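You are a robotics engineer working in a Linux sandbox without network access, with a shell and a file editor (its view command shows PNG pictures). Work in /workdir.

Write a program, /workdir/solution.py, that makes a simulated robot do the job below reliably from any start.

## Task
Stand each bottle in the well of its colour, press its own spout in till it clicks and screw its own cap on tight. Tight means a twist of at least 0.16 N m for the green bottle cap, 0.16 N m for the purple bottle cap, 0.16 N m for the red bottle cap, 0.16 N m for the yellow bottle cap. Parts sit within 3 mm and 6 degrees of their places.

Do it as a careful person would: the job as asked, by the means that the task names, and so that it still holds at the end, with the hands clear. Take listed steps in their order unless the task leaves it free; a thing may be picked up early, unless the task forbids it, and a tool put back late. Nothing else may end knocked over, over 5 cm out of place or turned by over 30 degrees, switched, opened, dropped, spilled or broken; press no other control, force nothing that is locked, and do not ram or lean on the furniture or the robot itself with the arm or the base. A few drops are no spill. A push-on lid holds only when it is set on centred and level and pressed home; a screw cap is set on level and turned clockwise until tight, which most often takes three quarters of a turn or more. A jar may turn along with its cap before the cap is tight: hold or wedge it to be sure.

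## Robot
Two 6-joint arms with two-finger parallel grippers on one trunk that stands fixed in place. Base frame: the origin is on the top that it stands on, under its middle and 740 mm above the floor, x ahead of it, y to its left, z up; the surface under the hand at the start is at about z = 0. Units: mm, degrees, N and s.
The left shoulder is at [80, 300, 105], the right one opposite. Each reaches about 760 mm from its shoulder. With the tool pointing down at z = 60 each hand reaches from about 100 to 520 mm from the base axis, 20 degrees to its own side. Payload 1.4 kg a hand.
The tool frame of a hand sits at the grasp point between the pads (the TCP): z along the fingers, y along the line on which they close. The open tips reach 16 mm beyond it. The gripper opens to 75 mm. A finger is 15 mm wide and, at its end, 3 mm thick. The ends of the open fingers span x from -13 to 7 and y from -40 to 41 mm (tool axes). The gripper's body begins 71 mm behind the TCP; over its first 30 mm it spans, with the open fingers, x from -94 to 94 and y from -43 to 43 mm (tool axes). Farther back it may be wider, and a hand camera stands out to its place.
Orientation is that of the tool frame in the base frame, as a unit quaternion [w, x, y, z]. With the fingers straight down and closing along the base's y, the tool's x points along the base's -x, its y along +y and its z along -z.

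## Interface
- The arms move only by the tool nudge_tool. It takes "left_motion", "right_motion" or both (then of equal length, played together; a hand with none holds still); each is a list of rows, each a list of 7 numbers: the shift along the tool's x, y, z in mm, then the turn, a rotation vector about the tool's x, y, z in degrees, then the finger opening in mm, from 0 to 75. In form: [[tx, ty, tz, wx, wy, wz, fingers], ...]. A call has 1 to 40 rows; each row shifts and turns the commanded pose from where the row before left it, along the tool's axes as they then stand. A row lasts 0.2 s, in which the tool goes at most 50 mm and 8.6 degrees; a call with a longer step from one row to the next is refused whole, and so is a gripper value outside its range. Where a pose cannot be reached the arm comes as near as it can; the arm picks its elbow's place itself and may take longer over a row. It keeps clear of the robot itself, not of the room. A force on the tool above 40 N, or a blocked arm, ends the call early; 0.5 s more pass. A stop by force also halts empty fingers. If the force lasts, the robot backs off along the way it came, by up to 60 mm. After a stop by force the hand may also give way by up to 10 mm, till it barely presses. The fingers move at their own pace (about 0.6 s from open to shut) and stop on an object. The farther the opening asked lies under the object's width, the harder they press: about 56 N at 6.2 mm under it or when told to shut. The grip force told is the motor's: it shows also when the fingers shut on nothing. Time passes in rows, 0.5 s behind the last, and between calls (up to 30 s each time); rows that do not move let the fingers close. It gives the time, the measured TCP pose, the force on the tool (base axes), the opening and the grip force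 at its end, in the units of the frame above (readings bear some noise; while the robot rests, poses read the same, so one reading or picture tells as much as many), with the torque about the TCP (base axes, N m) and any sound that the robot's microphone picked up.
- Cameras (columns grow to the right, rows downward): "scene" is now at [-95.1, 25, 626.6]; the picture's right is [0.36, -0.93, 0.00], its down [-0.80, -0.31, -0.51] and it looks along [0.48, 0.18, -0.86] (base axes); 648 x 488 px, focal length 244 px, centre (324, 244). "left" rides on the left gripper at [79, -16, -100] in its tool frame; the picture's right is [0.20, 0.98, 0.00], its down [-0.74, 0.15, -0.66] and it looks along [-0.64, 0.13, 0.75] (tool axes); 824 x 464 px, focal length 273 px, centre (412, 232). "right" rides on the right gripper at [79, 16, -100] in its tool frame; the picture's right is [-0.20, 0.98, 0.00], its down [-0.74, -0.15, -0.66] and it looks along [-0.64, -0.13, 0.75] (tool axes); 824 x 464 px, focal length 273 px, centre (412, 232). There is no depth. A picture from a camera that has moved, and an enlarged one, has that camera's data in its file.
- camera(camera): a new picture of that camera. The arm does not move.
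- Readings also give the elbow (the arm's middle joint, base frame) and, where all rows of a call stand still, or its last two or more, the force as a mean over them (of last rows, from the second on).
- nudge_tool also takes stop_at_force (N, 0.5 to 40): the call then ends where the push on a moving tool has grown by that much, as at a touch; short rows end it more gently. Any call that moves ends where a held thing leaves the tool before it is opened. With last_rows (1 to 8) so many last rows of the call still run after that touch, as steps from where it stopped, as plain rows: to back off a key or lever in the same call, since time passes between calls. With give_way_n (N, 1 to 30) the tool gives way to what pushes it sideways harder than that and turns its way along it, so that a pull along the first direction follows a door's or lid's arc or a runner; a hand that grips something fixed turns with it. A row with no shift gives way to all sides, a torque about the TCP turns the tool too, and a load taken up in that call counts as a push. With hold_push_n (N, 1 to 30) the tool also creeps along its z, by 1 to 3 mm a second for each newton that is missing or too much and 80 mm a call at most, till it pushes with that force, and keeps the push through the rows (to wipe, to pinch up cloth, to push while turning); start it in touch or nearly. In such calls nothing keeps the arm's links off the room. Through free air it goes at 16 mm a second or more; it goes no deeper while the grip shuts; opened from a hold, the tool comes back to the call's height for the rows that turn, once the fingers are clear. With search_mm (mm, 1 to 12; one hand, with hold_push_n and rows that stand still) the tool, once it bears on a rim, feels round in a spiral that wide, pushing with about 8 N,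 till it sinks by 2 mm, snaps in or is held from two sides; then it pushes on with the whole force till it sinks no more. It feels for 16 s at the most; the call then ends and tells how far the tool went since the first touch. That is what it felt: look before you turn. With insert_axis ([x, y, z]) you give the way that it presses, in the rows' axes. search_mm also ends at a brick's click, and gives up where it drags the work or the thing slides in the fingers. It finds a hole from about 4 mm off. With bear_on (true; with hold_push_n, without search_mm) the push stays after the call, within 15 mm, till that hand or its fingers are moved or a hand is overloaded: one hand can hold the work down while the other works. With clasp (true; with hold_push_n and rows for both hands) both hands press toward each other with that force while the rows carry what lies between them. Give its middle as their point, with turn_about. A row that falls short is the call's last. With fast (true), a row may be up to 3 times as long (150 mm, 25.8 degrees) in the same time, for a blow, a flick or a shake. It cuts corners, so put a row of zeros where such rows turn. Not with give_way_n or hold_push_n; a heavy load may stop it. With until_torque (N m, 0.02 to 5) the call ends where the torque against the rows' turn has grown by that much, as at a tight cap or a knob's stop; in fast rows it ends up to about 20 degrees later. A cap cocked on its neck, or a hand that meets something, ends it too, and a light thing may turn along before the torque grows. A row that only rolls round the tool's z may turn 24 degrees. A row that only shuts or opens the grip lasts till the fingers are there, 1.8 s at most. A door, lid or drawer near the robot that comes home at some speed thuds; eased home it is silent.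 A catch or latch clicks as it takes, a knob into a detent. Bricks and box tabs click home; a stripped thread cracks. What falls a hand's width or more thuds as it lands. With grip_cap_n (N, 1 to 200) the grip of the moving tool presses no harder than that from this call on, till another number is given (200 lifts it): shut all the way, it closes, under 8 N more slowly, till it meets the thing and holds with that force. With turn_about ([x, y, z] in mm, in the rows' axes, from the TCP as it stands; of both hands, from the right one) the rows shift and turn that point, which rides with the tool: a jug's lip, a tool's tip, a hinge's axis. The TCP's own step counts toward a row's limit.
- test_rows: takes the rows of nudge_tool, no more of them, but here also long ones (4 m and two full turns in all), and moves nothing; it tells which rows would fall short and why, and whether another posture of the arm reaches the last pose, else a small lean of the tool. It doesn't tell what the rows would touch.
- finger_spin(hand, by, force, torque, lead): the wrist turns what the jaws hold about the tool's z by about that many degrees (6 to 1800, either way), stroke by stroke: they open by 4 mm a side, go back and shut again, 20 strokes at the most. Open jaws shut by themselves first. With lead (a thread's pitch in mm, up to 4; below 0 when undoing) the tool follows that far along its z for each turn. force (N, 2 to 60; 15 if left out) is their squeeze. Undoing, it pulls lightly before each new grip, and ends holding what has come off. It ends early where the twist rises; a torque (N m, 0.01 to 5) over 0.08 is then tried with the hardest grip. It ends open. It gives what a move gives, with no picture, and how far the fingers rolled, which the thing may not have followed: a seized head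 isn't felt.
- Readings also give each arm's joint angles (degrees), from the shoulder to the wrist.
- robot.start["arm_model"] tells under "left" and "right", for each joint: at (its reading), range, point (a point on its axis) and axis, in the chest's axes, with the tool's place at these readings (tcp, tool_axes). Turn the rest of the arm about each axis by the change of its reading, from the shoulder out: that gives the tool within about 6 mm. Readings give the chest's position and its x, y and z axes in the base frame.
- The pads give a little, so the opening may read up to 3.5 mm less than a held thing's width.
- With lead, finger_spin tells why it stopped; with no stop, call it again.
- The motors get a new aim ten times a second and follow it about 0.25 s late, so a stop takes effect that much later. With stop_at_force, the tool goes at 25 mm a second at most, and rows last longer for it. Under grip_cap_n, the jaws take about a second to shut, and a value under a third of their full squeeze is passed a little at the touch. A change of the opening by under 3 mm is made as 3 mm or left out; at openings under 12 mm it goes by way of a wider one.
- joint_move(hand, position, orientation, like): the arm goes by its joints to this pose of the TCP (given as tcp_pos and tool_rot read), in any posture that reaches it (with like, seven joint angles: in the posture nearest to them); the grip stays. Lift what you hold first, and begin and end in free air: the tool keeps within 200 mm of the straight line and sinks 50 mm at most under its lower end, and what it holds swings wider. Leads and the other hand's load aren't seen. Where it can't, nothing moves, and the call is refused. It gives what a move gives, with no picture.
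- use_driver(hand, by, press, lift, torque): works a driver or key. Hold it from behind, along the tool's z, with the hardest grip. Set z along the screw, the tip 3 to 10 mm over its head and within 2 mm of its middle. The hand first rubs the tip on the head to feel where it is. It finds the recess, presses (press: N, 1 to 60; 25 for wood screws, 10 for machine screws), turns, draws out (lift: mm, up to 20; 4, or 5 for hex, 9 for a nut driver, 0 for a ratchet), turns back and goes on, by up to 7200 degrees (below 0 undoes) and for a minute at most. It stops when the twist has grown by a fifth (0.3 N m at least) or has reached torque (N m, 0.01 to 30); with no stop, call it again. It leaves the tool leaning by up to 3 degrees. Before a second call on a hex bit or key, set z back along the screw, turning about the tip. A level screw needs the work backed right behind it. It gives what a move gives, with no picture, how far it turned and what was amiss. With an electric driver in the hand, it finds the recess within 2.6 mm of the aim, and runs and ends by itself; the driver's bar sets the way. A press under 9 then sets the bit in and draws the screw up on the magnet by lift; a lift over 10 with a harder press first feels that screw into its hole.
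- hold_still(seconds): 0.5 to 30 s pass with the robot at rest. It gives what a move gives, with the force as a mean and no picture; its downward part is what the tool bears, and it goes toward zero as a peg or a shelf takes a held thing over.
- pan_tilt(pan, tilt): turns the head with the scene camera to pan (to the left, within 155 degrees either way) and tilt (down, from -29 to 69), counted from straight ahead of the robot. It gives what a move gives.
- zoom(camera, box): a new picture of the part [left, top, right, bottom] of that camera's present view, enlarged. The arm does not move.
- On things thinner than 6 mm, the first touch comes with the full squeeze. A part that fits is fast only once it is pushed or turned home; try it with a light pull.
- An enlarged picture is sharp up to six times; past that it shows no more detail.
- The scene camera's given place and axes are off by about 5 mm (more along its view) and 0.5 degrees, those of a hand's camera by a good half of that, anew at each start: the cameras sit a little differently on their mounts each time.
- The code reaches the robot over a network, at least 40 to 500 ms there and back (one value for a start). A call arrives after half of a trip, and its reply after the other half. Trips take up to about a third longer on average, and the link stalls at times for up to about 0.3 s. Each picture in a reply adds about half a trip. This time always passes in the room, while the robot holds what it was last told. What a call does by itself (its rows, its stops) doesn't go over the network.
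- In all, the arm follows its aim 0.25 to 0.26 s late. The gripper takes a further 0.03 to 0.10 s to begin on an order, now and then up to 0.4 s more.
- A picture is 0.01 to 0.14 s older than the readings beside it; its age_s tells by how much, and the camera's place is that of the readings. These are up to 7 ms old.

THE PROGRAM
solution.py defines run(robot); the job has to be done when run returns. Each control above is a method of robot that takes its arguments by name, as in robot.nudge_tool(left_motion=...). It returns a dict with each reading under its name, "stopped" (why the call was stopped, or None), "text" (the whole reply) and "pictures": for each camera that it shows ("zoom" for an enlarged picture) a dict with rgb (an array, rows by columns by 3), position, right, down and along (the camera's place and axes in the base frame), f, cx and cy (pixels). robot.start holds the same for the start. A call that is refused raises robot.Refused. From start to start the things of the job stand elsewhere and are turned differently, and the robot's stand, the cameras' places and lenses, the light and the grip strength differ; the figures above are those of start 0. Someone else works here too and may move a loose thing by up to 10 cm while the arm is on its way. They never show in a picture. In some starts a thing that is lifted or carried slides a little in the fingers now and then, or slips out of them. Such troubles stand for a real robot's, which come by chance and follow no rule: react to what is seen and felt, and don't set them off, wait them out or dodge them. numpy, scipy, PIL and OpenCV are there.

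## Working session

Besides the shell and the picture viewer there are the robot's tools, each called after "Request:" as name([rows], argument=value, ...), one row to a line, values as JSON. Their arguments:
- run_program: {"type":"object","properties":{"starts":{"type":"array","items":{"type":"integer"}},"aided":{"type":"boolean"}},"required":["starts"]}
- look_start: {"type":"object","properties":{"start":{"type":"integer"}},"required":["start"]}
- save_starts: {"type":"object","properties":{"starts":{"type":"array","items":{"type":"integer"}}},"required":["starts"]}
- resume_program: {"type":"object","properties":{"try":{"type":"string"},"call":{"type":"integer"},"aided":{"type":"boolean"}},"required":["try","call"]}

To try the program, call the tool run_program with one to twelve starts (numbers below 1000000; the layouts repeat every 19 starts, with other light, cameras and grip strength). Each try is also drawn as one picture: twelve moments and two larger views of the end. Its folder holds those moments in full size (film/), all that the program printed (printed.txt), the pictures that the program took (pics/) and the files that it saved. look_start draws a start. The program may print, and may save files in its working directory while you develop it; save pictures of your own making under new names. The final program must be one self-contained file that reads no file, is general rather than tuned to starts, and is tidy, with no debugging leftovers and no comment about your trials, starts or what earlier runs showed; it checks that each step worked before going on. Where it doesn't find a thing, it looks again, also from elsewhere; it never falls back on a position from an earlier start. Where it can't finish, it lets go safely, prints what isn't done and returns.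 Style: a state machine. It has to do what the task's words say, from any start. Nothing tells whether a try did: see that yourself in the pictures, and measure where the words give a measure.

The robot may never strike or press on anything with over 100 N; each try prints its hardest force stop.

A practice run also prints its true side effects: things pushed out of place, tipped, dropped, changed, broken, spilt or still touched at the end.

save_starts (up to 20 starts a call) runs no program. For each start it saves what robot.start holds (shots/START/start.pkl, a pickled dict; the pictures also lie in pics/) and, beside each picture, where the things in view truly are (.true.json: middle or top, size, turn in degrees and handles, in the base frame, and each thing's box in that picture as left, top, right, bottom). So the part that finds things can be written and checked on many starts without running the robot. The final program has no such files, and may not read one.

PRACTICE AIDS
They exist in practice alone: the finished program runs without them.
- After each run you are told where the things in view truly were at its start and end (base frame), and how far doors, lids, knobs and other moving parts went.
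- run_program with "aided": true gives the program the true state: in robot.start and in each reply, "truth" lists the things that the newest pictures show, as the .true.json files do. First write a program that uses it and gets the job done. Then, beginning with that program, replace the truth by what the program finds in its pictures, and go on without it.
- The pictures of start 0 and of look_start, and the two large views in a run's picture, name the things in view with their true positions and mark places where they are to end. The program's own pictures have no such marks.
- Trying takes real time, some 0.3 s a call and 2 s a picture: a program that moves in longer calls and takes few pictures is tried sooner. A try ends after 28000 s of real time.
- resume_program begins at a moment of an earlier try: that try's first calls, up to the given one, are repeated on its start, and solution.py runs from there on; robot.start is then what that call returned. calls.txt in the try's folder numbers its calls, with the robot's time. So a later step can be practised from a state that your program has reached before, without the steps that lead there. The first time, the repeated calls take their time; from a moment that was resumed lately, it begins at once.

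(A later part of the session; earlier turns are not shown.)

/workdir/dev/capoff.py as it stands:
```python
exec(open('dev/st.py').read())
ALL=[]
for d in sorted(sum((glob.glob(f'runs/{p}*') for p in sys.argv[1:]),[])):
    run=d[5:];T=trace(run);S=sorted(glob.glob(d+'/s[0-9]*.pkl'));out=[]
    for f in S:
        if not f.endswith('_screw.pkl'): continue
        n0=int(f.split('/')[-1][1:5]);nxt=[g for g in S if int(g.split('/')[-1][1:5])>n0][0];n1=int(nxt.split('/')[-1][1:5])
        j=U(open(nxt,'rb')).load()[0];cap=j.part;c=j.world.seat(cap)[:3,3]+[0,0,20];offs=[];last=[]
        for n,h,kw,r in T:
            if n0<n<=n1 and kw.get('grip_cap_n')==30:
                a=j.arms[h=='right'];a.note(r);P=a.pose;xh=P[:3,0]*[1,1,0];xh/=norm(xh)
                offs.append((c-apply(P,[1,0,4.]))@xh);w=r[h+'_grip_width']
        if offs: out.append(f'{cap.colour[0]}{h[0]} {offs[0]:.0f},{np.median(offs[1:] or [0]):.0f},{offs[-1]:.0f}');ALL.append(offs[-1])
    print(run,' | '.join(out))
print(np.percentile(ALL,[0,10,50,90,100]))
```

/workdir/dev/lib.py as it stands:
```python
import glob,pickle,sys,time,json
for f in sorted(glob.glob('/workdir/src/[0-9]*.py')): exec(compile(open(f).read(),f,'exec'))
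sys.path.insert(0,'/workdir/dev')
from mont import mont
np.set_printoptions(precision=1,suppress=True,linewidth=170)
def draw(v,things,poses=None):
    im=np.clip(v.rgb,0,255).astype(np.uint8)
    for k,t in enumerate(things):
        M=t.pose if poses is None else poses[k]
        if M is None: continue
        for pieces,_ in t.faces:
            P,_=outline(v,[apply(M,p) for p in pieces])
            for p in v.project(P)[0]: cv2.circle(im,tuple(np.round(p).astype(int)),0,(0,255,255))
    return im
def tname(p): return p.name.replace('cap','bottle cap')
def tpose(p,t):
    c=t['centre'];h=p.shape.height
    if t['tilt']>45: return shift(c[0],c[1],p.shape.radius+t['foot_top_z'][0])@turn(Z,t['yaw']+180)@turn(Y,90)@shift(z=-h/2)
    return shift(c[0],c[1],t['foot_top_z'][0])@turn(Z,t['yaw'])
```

```bash
cd /workdir && python dev/capoff.py 075; grep -n "" runs/075_start211/printed.txt | tail -40 | cut -c1-200; ls runs/075_start211 | tail -20; ls runs/075_start211/*.txt
```

```text
075_start211 gr -1,-1,-1 | pr -1,-0,-1 | yr 2,3,3
075_start212 pl 1,-1,1 | yl -1,1,-0 | gl -1,2,0 | rl -2,-0,-1
075_start214 yr -1,0,0 | gr 1,2,2 | pr 1,2,1 | rr 1,0,1
075_start215 gl -1,-1,-0 | pl -1,-1,-1 | rl 0,-1,1 | yl -1,-1,-1
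075_start217 gr -1,-1,-1 | yr -1,-0,-1 | pr -1,2,-0 | rr 1,0,0
075_start219 rl -1,-1,-1 | yl 1,2,2 | gl -0,2,2 | pl -1,-2,-1
075_start220 rl 0,3,1 | yl 0,-1,-1 | gl -2,-0,-0 | pl -0,-1,0
075_start221 yl 1,2,2 | rl -2,-1,-2 | pl -1,0,-0 | gl -1,-2,-1
075_start222 gl -1,2,-0 | pl 9,0,9 | pl -0,0,0 | rl -0,-4,-1 | yl -1,-1,-0
075_start223 pr 1,2,-1 | gr 2,0,2 | rr -1,-3,0 | yr -1,-2,-0
075_start224 pl 1,1,1 | rl 2,1,1 | yl -1,-2,-0 | gl 1,1,0
075_start226 rl 0,-1,-1 | gl -0,-1,-1 | pl 2,3,2 | yl 1,2,1
[-1.7 -1.2 -0.1  1.8  8.8]
1:grasp: the fingers closed to 0.0 mm on the red cap
2:choose: no way to take the red cap
3:choose: no way to take the red cap
4:choose: no way to take the red cap
5:choose: no way to take the red cap
6:Not done: red cap
7:calls 888 done gb pb rb yb gc pc yc gs ps rs ys 
s0858_choose.pkl
s0860_examine.pkl
s0862_choose.pkl
s0864_choose.pkl
s0864_recover.pkl
s0865_search.pkl
s0871_choose.pkl
s0873_examine.pkl
s0875_choose.pkl
s0877_choose.pkl
s0877_recover.pkl
s0878_search.pkl
s0882_choose.pkl
s0884_examine.pkl
s0886_choose.pkl
s0888_choose.pkl
s0888_recover.pkl
s0888_report.pkl
solution.py
trace.pkl
runs/075_start211/calls.txt
runs/075_start211/log.txt
runs/075_start211/printed.txt
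```

```bash
cd /workdir && cat src/60_planner.py
```

```text
# ---------------------------------------------------------------- planning

FAR = 40.0                      # clearances are not told apart beyond this
OWN_GAP = 10.0                  # the robot keeps this far from itself
INWARD = 97.0                   # swung farther in, an arm is shut in behind the head's mast
JOINT_TRAVEL = np.array([6, 5, 4, 3, 2.5, 1.2])                 # rough mm for each degree
FULL_GRIP = 200                 # N; as hard as the fingers can
TIP_GRIP = 20                   # N; a harder grip may squeeze a round neck out of the fingertips


def hand_spheres(sign, opening):
    """Spheres (x, y, z, radius) that cover a hand, in the tool's frame."""
    spheres = []
    for z in (14.6, 10, 4, -4, -14, -26, -40, -56):
        radius = np.interp(z, (-56, -15, 16), (13, 5, 1.3))
        edge = -4.3 - 0.907 * (16 - z) if z > -50 else -98
        spheres += [[x, side * (opening / 2 + radius), z, radius] for side in (1, -1)
                    for x in np.linspace(edge + 1.3 * radius, 7 - radius, 3 + (z < -20))]
    spheres += [[x, y, -76, 14] for x in (-84, -58, -32, -5) for y in (-38, 0, 38)]
    spheres += [[x, -sign * y, -107, 12] for x, y in ((10, 6), (35, 10), (60, 14))]
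    camera = shift(87, -sign * 17, -109) @ turn(Z, -11.5 * sign) @ turn(Y, -41)
    spheres += [[*corner, 6.5] for corner in apply(camera, grid(*[[-7, 7]] * 3))]
    return np.array(spheres + [[-44, 0, -108, 36], [-44, 0, -160, 40]])


LINK_SPHERES = (np.array([[0, 0, 160, 45], [0, 0, 210, 50], [0, 0, 264, 62]]),
                np.array([[60, 0, 55, 42], [125, 0, 60, 38], [185, 0, 60, 38]]),
                np.array([[0, 0, 0, 45], [74, 0, 50, 40]]))


def robot_solids():
    """The head's mast with its foot, and the stands of the arms."""
    leaning = shift(z=100) @ turn(Y, -12)
    solids = [solid(50, 50, 0, 62, 50), solid(32, 32, 0, 700, 32), solid(20, 20, 0, 600, 20, leaning)]
    for y in (300, -300):
        solids += [solid(42, 105, 0, 22, 0, shift(60, y)), solid(60, 60, 0, 140, 60, shift(65, y))]
    return solids


def skin(shape):
    """Points all over a part, as spheres without size."""
    points = [apply(at, prism(half[0], half[1], corner, -half[2] * share, half[2] * share)[3::6])
              for at, half, corner in shape.solids for share in ((1, 0.33) if half[2] > 15 else (1,))]
    return np.insert(np.vstack(points), 3, 0, 1)


class Space:
    """The room that one arm has to move in, with a part in its hand or not."""

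    def __init__(self, world, arm, other_arm, changes=None, load=None):
        """`changes` gives other poses for some things, or None to leave them out."""
        self.arm, self.load = arm, load
        self.solids = [(at, np.add(half, OWN_GAP), corner + OWN_GAP) for at, half, corner in robot_solids() + other_arm]
        for thing, pose in {**world.obstacles(), **(changes or {})}.items():
            if pose is not None and thing.held is None:
                self.solids += [(pose @ at, half, corner) for at, half, corner in thing.shape.solids]
        if world.rack.pose is not None:
            self.solids.append(solid(2000, 200, 0, 2000, 0, world.rack.pose @ shift(y=-WALL - 200)))

    def distances(self, centres, radii):
        """From each sphere to the nearest solid."""
        points, radii = centres.reshape(-1, 3), np.broadcast_to(radii, centres.shape[:-1]).ravel()
        gaps = np.full(len(points), FAR)
        low, high = (points - radii[:, None] - FAR).T.copy(), (points + radii[:, None] + FAR).T.copy()
        for at, half, corner in self.solids:
            extent = np.abs(at[:3, :3]) @ half
            near = np.flatnonzero(low[Z] < at[Z, 3] + extent[Z])
            for axis in (X, Y):
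                near = near[(low[axis, near] < at[axis, 3] + extent[axis])
                            & (high[axis, near] > at[axis, 3] - extent[axis])]
            if len(near):
                over = np.abs((points[near] - at[:3, 3]) @ at[:3, :3]) - half
                flat = over[:, :2] + corner
                aside = norm(np.maximum(flat, 0)) + np.minimum(flat.max(1), 0) - corner
                outside = np.hypot(np.maximum(aside, 0), np.maximum(over[:, Z], 0))
                inside = np.minimum(np.maximum(aside, over[:, Z]), 0)
                gaps[near] = np.minimum(gaps[near], outside + inside - radii[near])
        return gaps.reshape(centres.shape[:-1])

    def clearances(self, q, opening):
        """For each posture, the gap to the things and the robot itself, and the gap to the table."""
        frames = self.arm.frames(q)
        hand = hand_spheres(self.arm.sign, opening)
        if self.load is not None:
            points = skin(self.load.shape)
            hand = np.vstack([hand, np.column_stack([apply(self.load.held, points[:, :3]), points[:, 3]])])
        spheres = (*LINK_SPHERES, hand)
        centres = np.concatenate([apply(frame, group[:, :3]) for frame, group in zip(frames, spheres)], 1)
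        radii = np.vstack(spheres)[:, 3]
        beside = apply(inv(frames[0]) @ frames[3], hand[:, :3])
        beside[..., Z] -= np.clip(beside[..., Z], 0, 264)
        own = (norm(beside) - hand[:, 3] - 45 - OWN_GAP).min(1)
        return np.minimum(self.distances(centres, radii).min(1), own), (centres[..., Z] - radii).min(1)

    def gaps(self, q, opening):
        """For each posture, the least gap; far below 0 where it isn't allowed at all."""
        gaps = np.full(len(q), -99.0)
        allowed = joint_reserve(q) > -1
        if self.load is not None and self.load.kind == 'bottle':
            allowed[allowed] = tilt(self.arm.tool(q[allowed]) @ self.load.held) < max(16, tilt(self.load.pose) + 5)
        if allowed.any():
            gaps[allowed] = np.minimum(*self.clearances(q[allowed], opening))
        return gaps

    def route(self, goal, opening, gap):
        """Joint-space corners of a free way to the goal, or None. Near its ends the gap may be less."""
        ends = np.array([np.clip(self.arm.q, LOWEST, HIGHEST), goal])
        end_gaps, end_places = self.gaps(ends, opening), self.arm.tool(ends)[:, :3, 3]
        if end_gaps[1] < 0:
            return None

        def free(q):
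            away = norm(self.arm.tool(q)[:, None, :3, 3] - end_places)
            return self.gaps(q, opening) >= np.minimum(gap, (end_gaps - 1 + 0.15 * away).min(1))

        def joined(a, b):
            return free(np.linspace(a, b, int(norm((b - a) * JOINT_TRAVEL) / 10) + 3)).all()

        if joined(*ends):
            return ends[1:]
        for count in (60, 150, 300):
            shares = np.clip(RNG.uniform(-0.3, 1.3, (12 * count, 1)), 0, 1)
            spread = RNG.uniform(0.1, 1, shares.shape) * [14, 18, 22, 28, 22, 30] * (count / 60)**0.4
            nodes = ends[0] + shares * (ends[1] - ends[0])
            nodes[::4, 1:5] = FOLDED[1:5]
            nodes += spread * (RNG.normal(size=spread.shape) - [0, 0.4, 0, 0, 0, 0])
            nodes = np.vstack([ends, nodes[free(nodes)][:count]])
            lengths = norm((nodes[:, None] - nodes) * JOINT_TRAVEL) + 25
            checked = set()
            for _ in range(2 * count):
                distance, before = dijkstra(lengths, indices=0, return_predecessors=True)
                if np.isinf(distance[1]):
                    break
                way = [1]
                while way[0]:
                    way.insert(0, before[way[0]])
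                for a, b in zip(way, way[1:]):
                    if (a, b) not in checked and not joined(nodes[a], nodes[b]):
                        lengths[a, b] = lengths[b, a] = np.inf
                        break
                    checked.add((a, b))
                else:
                    return nodes[way[1:]]
        return None


class Hold:
    """A way to hold a part: the tool's pose in the part's frame, at each spin that comes to the same.

    The hand may come to it rolled; the part then has to be tipped into the hold.
    The span is what the open fingers have to pass, if that is more than the width they close on.
    """

    def __init__(self, width, tool, spins, cost=0.0, skew_cost=1 / 8, roll=0.0, span=None, grip=FULL_GRIP):
        self.width, self.span, self.spins, self.roll, self.grip = width, span or width, spins, roll, grip
        self.cost, self.skew_cost = cost, skew_cost
        self.held, self.tools = inv(tool), turn(Z, spins) @ tool @ turn(Z, roll)


def pinch(height, depth, lean, across=1.0):
    """The fingers close on a part's axis at a height, `depth` along them. A lean above 0 puts the camera low."""
    return shift(z=height) @ turn(Y, 180 - lean) @ shift(-across, 0, -depth)


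def end_pinches(length, depth, across=1.0):
    return [shift(z=length / 2) @ turn(X, way) @ shift(-across, 0, -depth) for way in (90, -90)]


ANY_SPIN, SQUARE_SPINS = np.arange(0, 360, 15), np.arange(0, 360, 90)
# Rolled to one side, the camera clears the table with the hand nearly level, which reaches farthest.
FAR_REACHES = ((82, 70, 0), (82, 77, 0), (85, 80.6, 0),
               (85, 84.3, 18), (85, 84.3, -18), (85, 86.8, 25), (85, 86.8, -25))
FLAT_LEANS = np.array([-155, -150, -145, -140, -130, 130, 140, 145, 150, 155])

# Holds with which a part can be fitted, and further ones that serve only to lay it elsewhere.
HOLDS = {
    'bottle': [Hold(36, pinch(57, 0, lean, -2), SQUARE_SPINS, abs(lean - 25) / 30) for lean in range(-90, 91, 10)]
    + [Hold(36, pinch(50, 6, lean), SQUARE_SPINS, 4.5) for lean in range(-90, 91, 10) if abs(lean) > 20],
    'spout': [Hold(20.4, pinch(15.5, 10, lean), ANY_SPIN, abs(lean - 65) / 25) for lean in range(0, 121, 10)]
    + [Hold(20.4, pinch(max(15.5, 9.2 - 0.14 * lean), 10, lean), ANY_SPIN, 2.5 + abs(lean + 55) / 20)
       for lean in range(-70, 0, 10)],
    'cap': [Hold(32, pinch(height, 5, lean), ANY_SPIN, cost + min(abs(lean - 60), 45 + abs(lean + 55)) / 30, skew_cost)
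            for height, cost, skew_cost in ((29, 0, 1 / 2), (24, 0.3, 1 / 6)) for lean in range(-120, 121, 10)]}
SPARE_HOLDS = {
    'bottle': [Hold(21.5, turn(Z, spin) @ pinch(height, depth, lean), SQUARE_SPINS, cost, roll=roll, grip=TIP_GRIP)
               for height, lean, roll in FAR_REACHES for depth, cost in ((10, 4), (12, 6.5), (14, 10), (16, 15))
               for spin in range(0, 90, 6)]
    + [Hold(21.5, turn(Z, spin) @ pinch(81, 9, lean), SQUARE_SPINS, 3 + abs(lean - 30) / 40)
       for lean in range(10, 91, 10) for spin in range(0, 90, 15)]
    + [Hold(36, pinch(height, depth, lean), SQUARE_SPINS, 5) for height, depth in ((15, 8), (35, 8), (58, 12))
       for lean in range(-165, 166, 15) if abs(lean) > 10],
    'spout': [Hold(20.4, pinch(14.5, depth, lean), ANY_SPIN, depth / 4)
              for lean in (*FLAT_LEANS, *(FLAT_LEANS + 180), -115, -95, -80) for depth in (11, 15)]
    + [Hold(10, pinch(21.5, 15, lean), ANY_SPIN, 4) for lean in range(-30, 31, 15)]
    + [Hold(13.5, pinch(4, 12, lean), ANY_SPIN, 5, span=20.4) for lean in range(-150, 151, 15) if abs(lean) > 50]
    + [Hold(32, tool, ANY_SPIN, 5) for depth in (10, 14) for tool in end_pinches(32, depth)],
    'cap': [Hold(32, pinch(height, depth, lean), ANY_SPIN, depth - 8) for lean in (*FLAT_LEANS, *(FLAT_LEANS + 180))
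            for height, depth in ((3, 14), (7, 11), (22, 11), (37, 11), (41, 14))]
    + [Hold(44, turn(Z, spin) @ tool, ANY_SPIN, 3 + depth / 6 + across / 5, depth / 100)
       for depth, across in ((5, 1), (12, 1), (18, 1), (16, 7), (22, 7), (16, 11), (22, 11))
       for tool in end_pinches(44, depth, across) for spin in (0, 5, 10)]}
PRESS_HOLDS = [Hold(0, pinch(18.8, 16, lean, 3), ANY_SPIN, abs(lean - 10) / 5) for lean in range(5, 36, 5)]
SCREW_HOLDS = [Hold(32, pinch(28, 4, lean), ANY_SPIN, abs(lean - 15) / 10) for lean in range(10, 41, 5)]
RISES = np.array([0, 8, 20, 35])
SKEWS = np.array([0, -12, 12, -24, 24])                         # a part turns square as the fingers close
# To leave the hand room, a part may be let go a little above the table, or aslant: it rights itself.
WAYS_DOWN = [(drop, 0) for drop in range(0, 15, 3)] + [(drop, slant) for drop in (3, 12, 21) for slant in (-12, 12)]


def hold_costs(space, poses, holds, rises=RISES, back=0.5, spares=(14, 7), most_roll=35):
    """What each hold costs at each spin, for a part at these poses, and the opening to come with."""
    tools = poses[..., None, None, :, :] @ np.array([hold.tools for hold in holds])
    roll = np.degrees(np.arcsin(np.minimum(np.abs(tools[..., Z, Y]), 1)))
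    q = np.full(roll.shape + (len(rises), 6), np.nan)
    level = (roll < most_roll) & (tools[..., Z, Z] < 0.3)
    q[level] = space.arm.joints(raised(tools[level][:, None], rises, back))
    reserve = joint_reserve(q).min(-1)
    widths = np.array([[hold.span] for hold in holds]) + 0 * roll
    costs, openings = np.full(roll.shape, np.inf), np.zeros(roll.shape)
    for width in np.unique(widths):
        for spare in spares:
            rest = (widths == width) & (reserve > 0.5) & (costs > 3)
            if rest.any():
                gap, table = (gaps.reshape(-1, len(rises)).min(1)
                              for gaps in space.clearances(q[rest].reshape(-1, 6), width + spare))
                cost = np.where((gap > 0) & (table > 0.5), 12 / spare + 8 * np.exp(-np.abs(gap) / 4), np.inf)
                openings[rest] = np.where(cost < costs[rest], width + spare, openings[rest])
                costs[rest] = np.minimum(cost, costs[rest])
    swing, yaw, wring = (q[..., 0, joint] for joint in (0, 4, 5))
    strain = (yaw / 70)**2 + (wring / 130)**2 + np.maximum(STRETCHED + 3 - q[..., 2].min(-1), 0) / 3
    strain += np.clip(-space.arm.sign * swing - INWARD, 0, 15)
    return costs + 3 * np.exp(-np.maximum(reserve, 0) / 4) + roll / 8 + np.nan_to_num(strain), openings


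def lookouts(space, points, height, count, least_dip):
    """Free postures, all above a height, in which the hand's camera looks down on one of the points."""
    around = turn(Z, RNG.uniform(0, 360, count)) @ turn(X, 90 + RNG.uniform(least_dip, 90, count))
    around = around @ turn(Z, RNG.uniform(0, 360, count))
    aside = turn(X, RNG.uniform(-28, -10, count)) @ turn(Y, RNG.uniform(-20, 20, count))
    cameras = shift(*RNG.choice(points, count).T) @ around @ shift(z=-RNG.uniform(150, 330, count)) @ aside
    q = space.arm.joints(cameras @ inv(space.arm.mount))
    q = q[(joint_reserve(q) > 3) & (space.arm.sign * q[:, 0] > -INWARD)]
    return q[(np.transpose(space.clearances(q, OPEN)) > (35, height)).all(1)] if len(q) else q


class Move:
    """A part's way in one hand: how it is taken, and where it is set down."""

    def __init__(self, cost, part, arm, hold, tool, opening):
        self.cost, self.part, self.arm, self.hold, self.tool, self.opening = cost, part, arm, hold, tool, opening
        self.goal = None                                        # None stands for the part's own place
        self.drop = 0                                           # how far above its goal it is let go
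        self.troubles = 0


def cheapest(moves):
    return min((move for move in moves if move and move.cost < np.inf), key=lambda move: move.cost, default=None)


class Planner:
    """Chooses what to move next, with which arm and hold."""

    def __init__(self, world, arms):
        self.world, self.arms = world, arms
        self.failed = []                                        # moves that did not work out

    @property
    def able(self):
        return [arm for arm in self.arms if arm.calibrated]

    def other(self, arm):
        return self.arms[1 - self.arms.index(arm)]

    def space(self, arm, changes=None, load=None, now=False):
        """The arm's room, with the other arm where it is now or else parked."""
        other = self.other(arm)
        return Space(self.world, arm, other.solids(other.q if now else other.parking), changes, load)

    def parking(self, arm):
        """The folded posture farthest out that leaves enough room."""
        return arm.parkings[np.minimum(self.space(arm).gaps(arm.parkings, OPEN), 15).argmax()]

    def filled_rack(self):
        return {bottle: self.world.seat(bottle) for bottle in self.world.of_kind('bottle') if not bottle.placed}

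    def picks(self, arm, part, holds, changes=None, skews=SKEWS[:1], like=None):
        """The best way to take the part with each of the holds; one like a given move is preferred."""
        changes = changes or {}
        poses = shift(*part.middle) @ turn(Z, skews) @ shift(*-part.middle) @ part.pose
        costs, openings = hold_costs(self.space(arm, {**changes, part: None}), poses[:1], holds)
        if len(skews) > 1:
            more = hold_costs(self.space(arm, changes), poses[1:], holds, spares=(16, 24))
            askew = np.outer(np.abs(skews[1:]), [hold.skew_cost for hold in holds])[..., None]
            costs, openings = np.vstack([costs, more[0] + askew]), np.vstack([openings, more[1]])
        tools = poses[:, None, None] @ np.array([hold.tools for hold in holds])
        for move in self.failed:
            if move.part is part and move.arm is arm:
                apart = tools - move.tool
                costs += 3 * (norm(apart[..., :3, :3]).max(-1) < 0.3) * (norm(apart[..., :3, 3]) < 15)
        if like:
            costs += np.minimum(8 * norm((tools - like.tool)[..., :3, :3]).max(-1), 2)
        moves = []
        for i, hold in enumerate(holds):
            skew, spin = np.unravel_index(costs[:, i].argmin(), costs[:, i].shape)
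            best = skew, i, spin
            moves.append(Move(costs[best] + hold.cost, part, arm, hold, tools[best], openings[best]))
        return moves

    def any_picks(self, part, changes=None):
        """Ways to take the part at all, the best first."""
        moves = []
        for holds, skews in ((HOLDS[part.kind], SKEWS[:1]), (HOLDS[part.kind] + SPARE_HOLDS[part.kind], SKEWS)):
            if not moves or moves[0].cost > 6:
                moves = sorted((move for arm in self.able for move in self.picks(arm, part, holds, changes, skews)
                                if move.cost < np.inf), key=lambda move: move.cost)
        return moves

    def seat_costs(self, arm, part, holds, changes=None):
        """What it costs to fit the part with each hold at each spin, and the opening to leave with.

        It costs more where another bottle hides the place from the hand's camera.
        """
        changes, seat = {**(changes or {}), part: None}, self.world.seat(part)
        rises = np.linspace(0, WAY_IN[part.kind] + 12, 5)
        costs, openings = hold_costs(self.space(arm, changes), seat, holds, rises, 0)
        mouth = shift(z=WAY_IN[part.kind]) @ seat
        cameras = mouth @ np.array([hold.tools for hold in holds]) @ arm.mount
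        sight_lines = np.linspace(cameras[..., :3, 3], mouth[:3, 3], 9)[1:-2]
        around = self.space(arm, {**changes, self.world.parts['bottle', part.colour]: None, self.world.rack: None})
        return costs + 4 * (around.distances(sight_lines, 6).min(0) < 0), openings

    def direct(self, part, like=None):
        """The best move that brings the part straight to its place."""
        if self.world.in_the_way(part):
            return None
        holds, moves = HOLDS[part.kind], []
        for arm in [like.arm] if like else self.able:
            seat_costs = self.seat_costs(arm, part, holds)[0].min(1)
            holds_left = [hold for hold, cost in zip(holds, seat_costs) if cost < np.inf]
            if holds_left:
                picks = self.picks(arm, part, holds_left, skews=SKEWS[:3], like=like)
                for move, cost in zip(picks, seat_costs[seat_costs < np.inf]):
                    move.cost += cost
                    moves.append(move)
        return cheapest(moves)

    def spots(self, part):
        """Free poses on the table to lay a part down in, each with the cost of fitting it from there."""
        places = self.world.rack.pose @ shift(*RNG.uniform((-280, -200), (280, 200), (1200, 2)).T)
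        changes = {part: None}
        room = self.space(self.arms[0], changes).distances(places[:, :3, 3] + [0, 0, 15], 45)
        poses = places[np.argsort(-np.minimum(room, 20), kind='stable')[:min(400, (room > 0).sum())]]
        unusual = 0.6 * (tilt(part.pose) > 45) if part.kind == 'bottle' else 0.15
        rests = RNG.choice(part.shape.rests[:2], len(poses), p=(1 - unusual, unusual))
        poses = poses @ turn(Z, RNG.choice(ANY_SPIN, len(poses))) @ rests
        changes = {**self.filled_rack(), part: None}
        costs = 25 + norm(poses[:, :2, 3] - self.world.rack.pose[:2, 3] / 2) / 30
        for arm in self.able:
            holds = HOLDS[part.kind]
            seat_costs = self.seat_costs(arm, part, holds, changes)[0].min(1) + [hold.cost for hold in holds]
            best = [i for i in np.argsort(seat_costs)[:10] if seat_costs[i] < np.inf]
            if best:
                picks, _ = hold_costs(self.space(arm, changes), poses, [holds[i] for i in best],
                                      spares=(14,), most_roll=10)
                costs = np.minimum(costs, (picks.min(2) + seat_costs[best]).min(1))
        return poses, costs + 2 * (part.kind == 'spout') * (tilt(poses) < 1)

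    def best_spot(self, arm, part, hold, spots):
        poses, costs = spots
        laying, _ = hold_costs(self.space(arm, {part: None}), poses, [hold], spares=(10,), most_roll=27)
        costs = costs + laying.min((1, 2))
        return costs.min(), poses[costs.argmin()]

    def unloading(self, move, hold):
        """Where to lay down a part as it is truly held, from how high, and the hold to reckon with for that."""
        choices = [] if move.goal is None else [(move.goal[None], np.zeros(1))]
        choices.append(self.spots(move.part))
        middle = apply(hold.held, move.part.shape.middle)
        for drop, slant in WAYS_DOWN:
            slanted = Hold(hold.width, inv(nudged(hold.held, slant * np.eye(6)[3 + Y], middle)), hold.spins)
            for poses, costs in choices:
                cost, pose = self.best_spot(move.arm, move.part, slanted, (shift(z=drop) @ poses, costs))
                if cost < np.inf:
                    return shift(z=-drop) @ pose, drop, slanted
        raise Trouble(f'the {move.part.name} cannot be laid down as it is held')

    def staged(self, part):
        """The best move that lays the part down where it is easier to take."""
        moves = self.any_picks(part)
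        moves = moves[:6] + moves[6::max(1, len(moves) // 8)]
        spots = moves and self.spots(part)
        for move in moves:
            cost, move.goal = self.best_spot(move.arm, part, move.hold, spots)
            move.cost += cost
        return cheapest(moves)

    def revised(self, old):
        """The move planned again, for the same hand, with its part where it is now."""
        if old.goal is None:
            return self.direct(old.part, old)
        move = cheapest(self.picks(old.arm, old.part, [old.hold], skews=SKEWS, like=old))
        if move and move.cost < 14:
            move.goal = old.goal
        else:
            move = self.staged(old.part)
        return move if move and move.arm is old.arm else None

    def hopeful(self, part):
        """A move for a part that seems just out of reach, if it were nearer. The hand's look will tell."""
        if self.any_picks(part):
            return None
        pose = part.pose
        way = min(((arm.base - pose)[:2, 3] for arm in self.able), key=norm)
        part.pose = shift(*12 * way / norm(way)) @ pose
        move, part.pose = self.staged(part), pose
        return move

    def pressing(self, spout):
        """The best way to come down on a spout's flange from above."""
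        moves = []
        for arm in self.able:
            costs, _ = hold_costs(self.space(arm, {spout: None}), spout.pose, PRESS_HOLDS, RISES[:3], 0, (13,))
            for hold, row in zip(PRESS_HOLDS, costs):
                moves.append(Move(row.min() + hold.cost + arm.parked, spout, arm, hold,
                                  spout.pose @ hold.tools[row.argmin()], 13))
        return cheapest(moves)

    def screwing(self, cap):
        """The best way to turn a cap in strokes; the move's tool is at the start of one."""
        moves = []
        for arm in self.able:
            costs, _ = hold_costs(self.space(arm, {cap: None}), cap.pose, SCREW_HOLDS, np.array([-10, 6, 22]), 0, (12,))
            for steps in (2, 3, 4, 6, 8, 10, 12):
                worst = np.max([np.roll(costs, step, 1) for step in range(steps + 1)], 0)
                for hold, row in zip(SCREW_HOLDS, worst):
                    moves.append(Move(row.min() + hold.cost + arm.parked + 24 / steps, cap, arm, hold,
                                      cap.pose @ hold.tools[row.argmin()], 44))
                    moves[-1].stroke = steps * ANY_SPIN[1]
        return cheapest(moves)

    def hemmed_in(self, part):
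        """Whether the part will be much harder to take once the bottles stand in the rack."""
        later = cheapest(self.any_picks(part, self.filled_rack()))
        if later and later.cost < 7:
            return False
        now = cheapest(self.any_picks(part))
        return now and (not later or later.cost > now.cost + 2)

    def blockers(self, part):
        """The loose parts that keep the hands from this one, the nearest first."""
        distances = {other: norm((other.middle - part.middle)[:2]) for other in self.world.loose() if other is not part}
        near = [other for other in sorted(distances, key=distances.get) if distances[other] < 110 and other.tries < 3]
        return near if not self.any_picks(part) and self.any_picks(part, dict.fromkeys(near)) else []

    def choose(self, parts):
        """The next move toward fitting one of these parts, or None."""
        for part in self.world.loose() if parts[0].kind == 'bottle' else ():
            if part.kind != 'bottle' and part.pending and self.hemmed_in(part) and (move := self.staged(part)):
                return move
        move = cheapest(self.direct(part) for part in parts)
        if move and move.cost < 13:
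            return move
        for part in parts:
            staged = None if self.world.in_the_way(part) else self.staged(part)
            if staged and (not move or part is move.part and staged.cost < move.cost):
                return staged
        if move:
            return move
        others = [other for part in parts for other in self.world.in_the_way(part) if other.pending]
        others += [other for part in parts + others for other in self.blockers(part)]
        clearing = next(filter(None, map(self.staged, others)), None)
        return clearing or next(filter(None, map(self.hopeful, parts)), None)
```

```bash
cd /workdir && tail -50 runs/075_start211/log.txt | cut -c1-220; cat dev/tr.py dev/pm.py dev/st.py
```

```text
[853]   inspect yellow cap 1.0 0.0 0.63 0.2
[853] == choose t=0 cpu=88
[855] fit [-0.2  0.  -0.1 -0.  -0.   0. ] [0.7 0.7 1. ] rack:0.43 board:0.96 green bottle:0.34 purple bottle:0.34 red bottle:0.44 yellow bottle:0.44 red cap:0.84
[855] choose: no way to take the red cap
[855] == recover t=0 cpu=89
[855] == choose t=0 cpu=89
[856] fit [-0.3 -0.1 -0.2 -0.  -0.   0. ] [0.7 0.7 0.9] rack:0.51 board:0.97 green bottle:0.38 purple bottle:0.38 red bottle:0.45 yellow bottle:0.43
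[856] == search t=0 cpu=89
[858] found red cap [ 767.5 -551.1   15.8] tilt 90 ev 0.24
[858] fit [ 1.   0.3  0.2 -0.2  0.2 -0.1] [0.6 0.7 0.7] rack:0.27 red cap:0.91
[858] == choose t=0 cpu=89
[860] fit [-0.2  0.  -0.6 -0.  -0.  -0. ] [0.7 0.7 0.9] rack:0.44 board:0.97 green bottle:0.27 purple bottle:0.33 red bottle:0.45 yellow bottle:0.44 red cap:0.85
[860] == examine t=0 cpu=90
[862] fit [-0.   0.  -0.2  0.   0.   0. ] [0.9 0.9 0.5] red cap:0.94
[862] == choose t=0 cpu=90
[864] fit [-0.2  0.1 -0.3 -0.  -0.  -0. ] [0.7 0.7 1. ] rack:0.43 board:0.96 green bottle:0.32 purple bottle:0.34 red bottle:0.42 yellow bottle:0.43 red cap:0.85
[864] choose: no way to take the red cap
[864] == recover t=0 cpu=90
[864] == choose t=0 cpu=90
[865] fit [-0.3 -0.1 -0.2 -0.  -0.   0. ] [0.7 0.7 0.9] rack:0.50 board:0.97 green bottle:0.37 purple bottle:0.39 red bottle:0.44 yellow bottle:0.43
[865] == search t=0 cpu=91
[867] fit [-0.  -0.1 -0.   0.1  0.  -0. ] [0.9 1.  0.8] rack:0.84
[869] fit [ 0.7  0.8  0.3 -0.1 -0.2 -0.2] [0.4 0.6 0.6] rack:0.36 green bottle:0.26
[871] found red cap [ 775.1 -560.8   15.8] tilt 90 ev 0.97
[871] fit [ 0.1 -0.5  0.   0.1  0.  -0.2] [0.6 0.7 0.6] rack:0.57 red bottle:0.26 red cap:0.95
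[871] == choose t=0 cpu=91
[873] fit [-0.3  0.1 -0.7 -0.  -0.   0. ] [0.7 0.7 0.9] rack:0.44 board:0.94 green bottle:0.29 purple bottle:0.39 red bottle:0.46 yellow bottle:0.43 red cap:0.84
[873] == examine t=0 cpu=91
[875] fit [-0.   0.   0.4 -0.  -0.1 -0. ] [0.8 0.9 0.5] red cap:0.87
[875] == choose t=0 cpu=92
[877] fit [-0.3  0.1 -0.5 -0.  -0.  -0. ] [0.7 0.7 0.9] rack:0.45 board:0.97 green bottle:0.30 purple bottle:0.36 red bottle:0.46 yellow bottle:0.43 red cap:0.85
[877] choose: no way to take the red cap
[877] == recover t=0 cpu=92
[877] == choose t=0 cpu=92
[878] fit [-0.3 -0.1 -0.2 -0.  -0.   0. ] [0.7 0.7 0.9] rack:0.50 board:0.97 green bottle:0.36 purple bottle:0.37 red bottle:0.43 yellow bottle:0.43
[878] == search t=0 cpu=92
[880] fit [0. 0. 0. 0. 0. 0.] [0.8 0.9 0.8] 
[882] found red cap [ 764.3 -555.5   15.8] tilt 90 ev 0.67
[882] fit [ 0.5  0.1  0.1 -0.  -0.1  0.1] [0.5 0.6 0.6] rack:0.37 green bottle:0.31 red cap:0.92
[882] == choose t=0 cpu=93
[884] fit [-0.2  0.  -0.3 -0.  -0.  -0. ] [0.7 0.7 1. ] rack:0.43 board:0.96 green bottle:0.29 purple bottle:0.35 red bottle:0.44 yellow bottle:0.44 red cap:0.83
[884] == examine t=0 cpu=93
[886] fit [ 0.1 -0.   0.4 -0.  -0.1  0. ] [0.9 0.9 0.5] red cap:0.95
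[886] == choose t=0 cpu=93
[888] fit [-0.2  0.  -0.2 -0.  -0.  -0. ] [0.7 0.7 1. ] rack:0.43 board:0.95 green bottle:0.31 purple bottle:0.36 red bottle:0.44 yellow bottle:0.43 red cap:0.85
[888] choose: no way to take the red cap
[888] == recover t=0 cpu=94
[888] == choose t=0 cpu=94
[888] == report t=0 cpu=94
[888] Not done: red cap
exec(open('dev/st.py').read())
run,a,b=sys.argv[1],int(sys.argv[2]),int(sys.argv[3])
job=load(run,a);m=job.move
if m: print('tool',m.tool[:3,3],'z',m.tool[:3,2].round(2),'q',m.arm.joints(m.tool),'part',m.part.pose[:3,3],m.part.pose[:3,2].round(2))
for n,h,kw,r in trace(run):
    if a<=n<=b:
        arm=job.arms[h=='right'];arm.note(r);rows=kw.get(h+'_motion',[])
        e=untwist(inv(m.tool)@arm.pose) if m and len(sys.argv)<5 else arm.pose[:3,3]
        print(n,h[0],len(rows),'t',r['time'],'off',e,'F',r[h+'_force'],'w',r[h+'_grip_width'],r['stopped'] and r['stopped'][:60] or '',r.get('heard') or '')
exec(open('dev/t_kind.py').read().split("def marks")[0])
d=rundir(sys.argv[1]);C,get=pics(d);a,b=int(sys.argv[2]),int(sys.argv[3])
ns=[n for n in C if a<=n<=b];print(ns);ims=[]
for n in ns:
    im=get(n)['rgb'].copy();cv2.putText(im,str(n),(10,40),0,1.3,(255,0,0),3);ims.append(im)
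mont(ims,int(sys.argv[4]) if len(sys.argv)>4 else 3,w=int(sys.argv[5]) if len(sys.argv)>5 else 600)
exec(open('dev/lib.py').read())
from PIL import Image
class Rob:
    start=None
class U(pickle.Unpickler):
    def persistent_load(s,i): return Rob() if i=='R' else globals()[i[1]]
def rundir(run): return glob.glob(f'runs/{run}*')[0]
def load(run,n):
    d=rundir(run);f=[f for f in sorted(glob.glob(d+'/s[0-9]*.pkl')) if int(f.split('/')[-1][1:5])<=n][-1]
    return U(open(f,'rb')).load()[0]
def picture(run,n):
    d=rundir(run);C=[int(l.split()[0]) for l in open(d+'/calls.txt') if l.split()[-1] in('camera','zoom')]
    F=sorted((f for f in glob.glob(d+'/pics/*.json') if 'true' not in f and '/000_' not in f),key=lambda f:int(f.split('/')[-1].split('_')[0]))
    f=F[C.index(n)];p=json.load(open(f));p['rgb']=np.array(Image.open(f[:-4]+'png').convert('RGB'));return p
def trace(run): return pickle.load(open(rundir(run)+'/trace.pkl','rb'))
def handview(arm,p):
    arm.reading=camera_pose(p)@inv(arm.given_mount);v=View(p,arm.white,arm.pose@arm.mount)
    v.wipe(v.labels,[(finger_pieces(arm.width,-50),DARK|PLAIN)],arm.pose,1);return v
def who(sp,q,op):
    arm=sp.arm;fr=arm.frames(q[None]);hand=hand_spheres(arm.sign,op)
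    if sp.load is not None:
        p=skin(sp.load.shape);hand=np.vstack([hand,np.column_stack([apply(sp.load.held,p[:,:3]),p[:,3]])])
    sph=(*LINK_SPHERES,hand);C=np.concatenate([apply(f,g[:,:3]) for f,g in zip(fr,sph)],1);R=np.vstack(sph)[:,3]
    S=sp.solids
    for s in S:
        sp.solids=[s];d=sp.distances(C,R)[0]
        if d.min()<12: print('    solid',s[0][:3,3],np.array(s[1]),'gap',d.min().round(1),'sphere',np.vstack(sph)[d.argmin()])
    sp.solids=S;print('   q',q,'clear',np.ravel(sp.clearances(q[None],op)),'gaps',sp.gaps(q[None],op))
```

```bash
cd /workdir && grep -n "red cap" runs/075_start211/log.txt | grep -v "] fit" | cut -c1-220; grep -n "fingers closed" -B22 -A10 runs/075_start211/log.txt | cut -c1-200
```

```text
10:[11] found red cap [ 680.  -499.2   15.8] tilt 90 ev 1.53
429:[686] == approach red cap right stage cost 10.8 w44 o58.0 pitch 45 t=0 cpu=76
431:[692] changed red cap [ 673.6 -495.8   15.8] [ 738.5 -522.2   15.9] dot -0.2 ev 2.09
434:[695] == grasp red cap right stage cost 19.5 w32 o48.0 pitch 35 t=0 cpu=81
435:[715] grasp: the fingers closed to 0.0 mm on the red cap
437:[718] changed red cap [ 737.5 -521.2   15.9] [ 761.9 -553.3   15.9] dot 1.0 ev 1.47
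504:[855] choose: no way to take the red cap
509:[858] found red cap [ 767.5 -551.1   15.8] tilt 90 ev 0.24
517:[864] choose: no way to take the red cap
524:[871] found red cap [ 775.1 -560.8   15.8] tilt 90 ev 0.97
532:[877] choose: no way to take the red cap
538:[882] found red cap [ 764.3 -555.5   15.8] tilt 90 ev 0.67
546:[888] choose: no way to take the red cap
550:[888] Not done: red cap
413-[654]   twist 450 149 0.08 30.5 False
414-[658]   twist 600 149 0.07 30.4 False
415-[662]   twist 750 150 0.04 30.6 False
416-[666]   twist 900 150 0.06 30.6 False
417-[670]   twist 1050 150 0.04 30.6 False
418-[674] STOP stopped in row 6 (right hand): the torque grew by the amount asked; the commanded pose is now the measured one []
419-[674]   twist 1200 27 0.04 30.7 True
420-[678]   step 5 0.19
421-[679]   step 10 0.23
422-[680]   step 15 0.37
423-[680]   twist 1350 13 0.04 30.9 True
424-[683] fit [ 0.1 -0.3 -0.2  0.   0.  -0.1] [0.4 0.4 0.4] rack:0.76 green bottle:0.36 purple bottle:0.47 red bottle:0.62
425-[683] fit [ 0.  0.  0.  0. -0. -0.] [0. 0. 0.] purple cap:0.63
426-[683]   inspect purple cap 1.0 0.0 0.63 -0.0
427-[683] == choose t=0 cpu=71
428-[686] fit [ 0.1 -0.3 -0.3 -0.  -0.   0. ] [0.7 0.7 0.9] rack:0.47 board:0.96 green bottle:0.32 purple bottle:0.35 red bottle:0.44 yellow bottle:0.48 red cap:0.88 yellow cap:0.88
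429-[686] == approach red cap right stage cost 10.8 w44 o58.0 pitch 45 t=0 cpu=76
430-[689] fit [ 0.  -0.   0.1 -0.  -0.  -0. ] [0.8 0.9 0.5] board:0.99 red cap:0.89 yellow cap:0.82
431-[692] changed red cap [ 673.6 -495.8   15.8] [ 738.5 -522.2   15.9] dot -0.2 ev 2.09
432-[692] fit [-0.  -0.  -0.3 -0.  -0.  -0. ] [0.8 0.9 0.6] red cap:0.93 yellow cap:0.92
433-[695] fit [-0.   0.1 -0.6  0.  -0.   0. ] [0.9 1.  0.5] red cap:0.83 yellow cap:0.93
434-[695] == grasp red cap right stage cost 19.5 w32 o48.0 pitch 35 t=0 cpu=81
435:[715] grasp: the fingers closed to 0.0 mm on the red cap
436-[715] == recover t=1282 cpu=81
437-[718] changed red cap [ 737.5 -521.2   15.9] [ 761.9 -553.3   15.9] dot 1.0 ev 1.47
438-[718] changed yellow cap [ 727.6 -571.1   15.8] [ 714.3 -587.3   15.8] dot 1.0 ev 1.73
439-[718] fit [ 0.1 -0.   0.2 -0.  -0.  -0. ] [0.9 1.  0.5] red cap:0.91 yellow cap:0.91
440-[718] == choose t=0 cpu=81
441-[720] fit [-0.1 -0.3  0.1  0.  -0.   0. ] [0.7 0.7 1. ] rack:0.43 board:0.96 green bottle:0.32 purple bottle:0.34 red bottle:0.45 yellow bottle:0.48 red cap:0.83 yellow cap:0.83
442-[720] == examine t=0 cpu=81
443-[722] fit [-0.  -0.  -0.1 -0.   0.  -0. ] [0.9 1.1 0.5] red cap:0.94 yellow cap:0.51
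444-[722] == choose t=0 cpu=82
445-[724] fit [-0.1 -0.3 -0.1  0.  -0.   0. ] [0.7 0.7 0.9] rack:0.44 board:0.97 green bottle:0.29 purple bottle:0.34 red bottle:0.46 yellow bottle:0.49 red cap:0.86 yellow cap:0.82
```

```bash
cd /workdir && python dev/tr.py 075_start211 695 716 | cut -c1-200; python dev/pm.py 075_start211 689 722 3 600
```

```text
tool [ 708.6 -513.9   24.8] z [ 0.8 -0.2 -0.6] q [-18.9  68.4 -53.9  20.2   5.   -0.7] part [ 759.2 -517.5   15.9] [-1.  -0.2  0. ]
696 r 2 t 1261.5 off [-18.2  -2.1 -30.4  -0.2   0.2  -0.4] F [2.2, -1.7, 0.5] w 47.9  
697 r 2 t 1262.5 off [-18.1  -0.1 -31.2  -0.1   0.5   0.2] F [-0.2, 0.4, -0.9] w 47.9  
698 r 2 t 1263.5 off [-22.2  -0.1 -31.9   0.2  -0.5  -0. ] F [-5.6, 1.5, 0.4] w 47.9  
699 r 2 t 1264.5 off [-20.9  -0.1 -31.9  -0.   -0.1   0. ] F [-8.0, 3.2, -1.5] w 47.9  
700 r 4 t 1265.9 off [-14.3  -0.2 -20.8   0.1  -0.1  -0. ] F [-3.1, 1.3, -0.9] w 47.9  
701 r 2 t 1266.8 off [-15.4  -0.3 -20.6   0.1  -0.3   0. ] F [-0.9, 0.0, 0.5] w 47.9  
702 r 2 t 1267.8 off [-13.    0.4 -18.9   0.   -0.3  -0.1] F [-1.1, -0.8, -0.6] w 47.9  
703 r 2 t 1268.8 off [-12.9   0.3 -18.7   0.   -0.3  -0.1] F [-0.4, 0.3, 1.0] w 47.9  
704 r 2 t 1269.8 off [-10.4   0.3 -17.3   0.1   0.2   0.1] F [-0.4, -0.5, -0.8] w 47.9  
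705 r 4 t 1271.2 off [-1.2  0.4 -4.2  0.1  0.3  0.1] F [0.0, -0.2, 0.4] w 47.9  
706 r 2 t 1272.3 off [-2.5  0.3 -3.6  0.2  0.1  0.1] F [8.6, -3.3, 0.5] w 47.9  
707 r 2 t 1273.3 off [ 1.3 -0.1 -2.2  0.1  0.4  0.1] F [0.7, -0.1, 0.0] w 47.9  
708 r 2 t 1274.3 off [-0.9 -0.  -3.1  0.1  0.2  0.1] F [1.4, -0.2, 0.5] w 47.9  
709 r 2 t 1275.3 off [-3.2 -0.1 -4.3 -0.   0.1  0. ] F [-2.3, 0.4, 0.0] w 47.9  
710 r 2 t 1276.4 off [-2.   0.1 -1.2 -0.   0.1  0. ] F [-11.2, 2.8, -0.7] w 47.9  
711 r 2 t 1277.4 off [-1.4  0.3 -0.5 -0.2 -0.1 -0.1] F [1.0, -0.8, 1.1] w 47.9  
712 r 2 t 1278.4 off [ 1.5  0.8  1.2 -0.2 -0.  -0.1] F [-11.5, 4.4, 0.2] w 47.9  
713 r 2 t 1279.3 off [ 1.  -0.3  0.8 -0.1 -0.  -0.1] F [-1.8, 0.1, 0.0] w 47.9  
714 r 2 t 1280.3 off [ 1.  -0.3  0.8 -0.1 -0.  -0.1] F [-1.2, 0.3, -0.6] w 47.9  
715 r 3 t 1281.7 off [-1.2 -0.4 -0.9  0.3  0.   0. ] F [-2.1, -0.5, 0.1] w 0.0  
716 r 3 t 1283.1 off [-1.  -0.1 -0.5  0.2 -0.1  0. ] F [1.1, -0.2, -0.1] w 48.5  
[689, 692, 695, 718, 720, 722]
```

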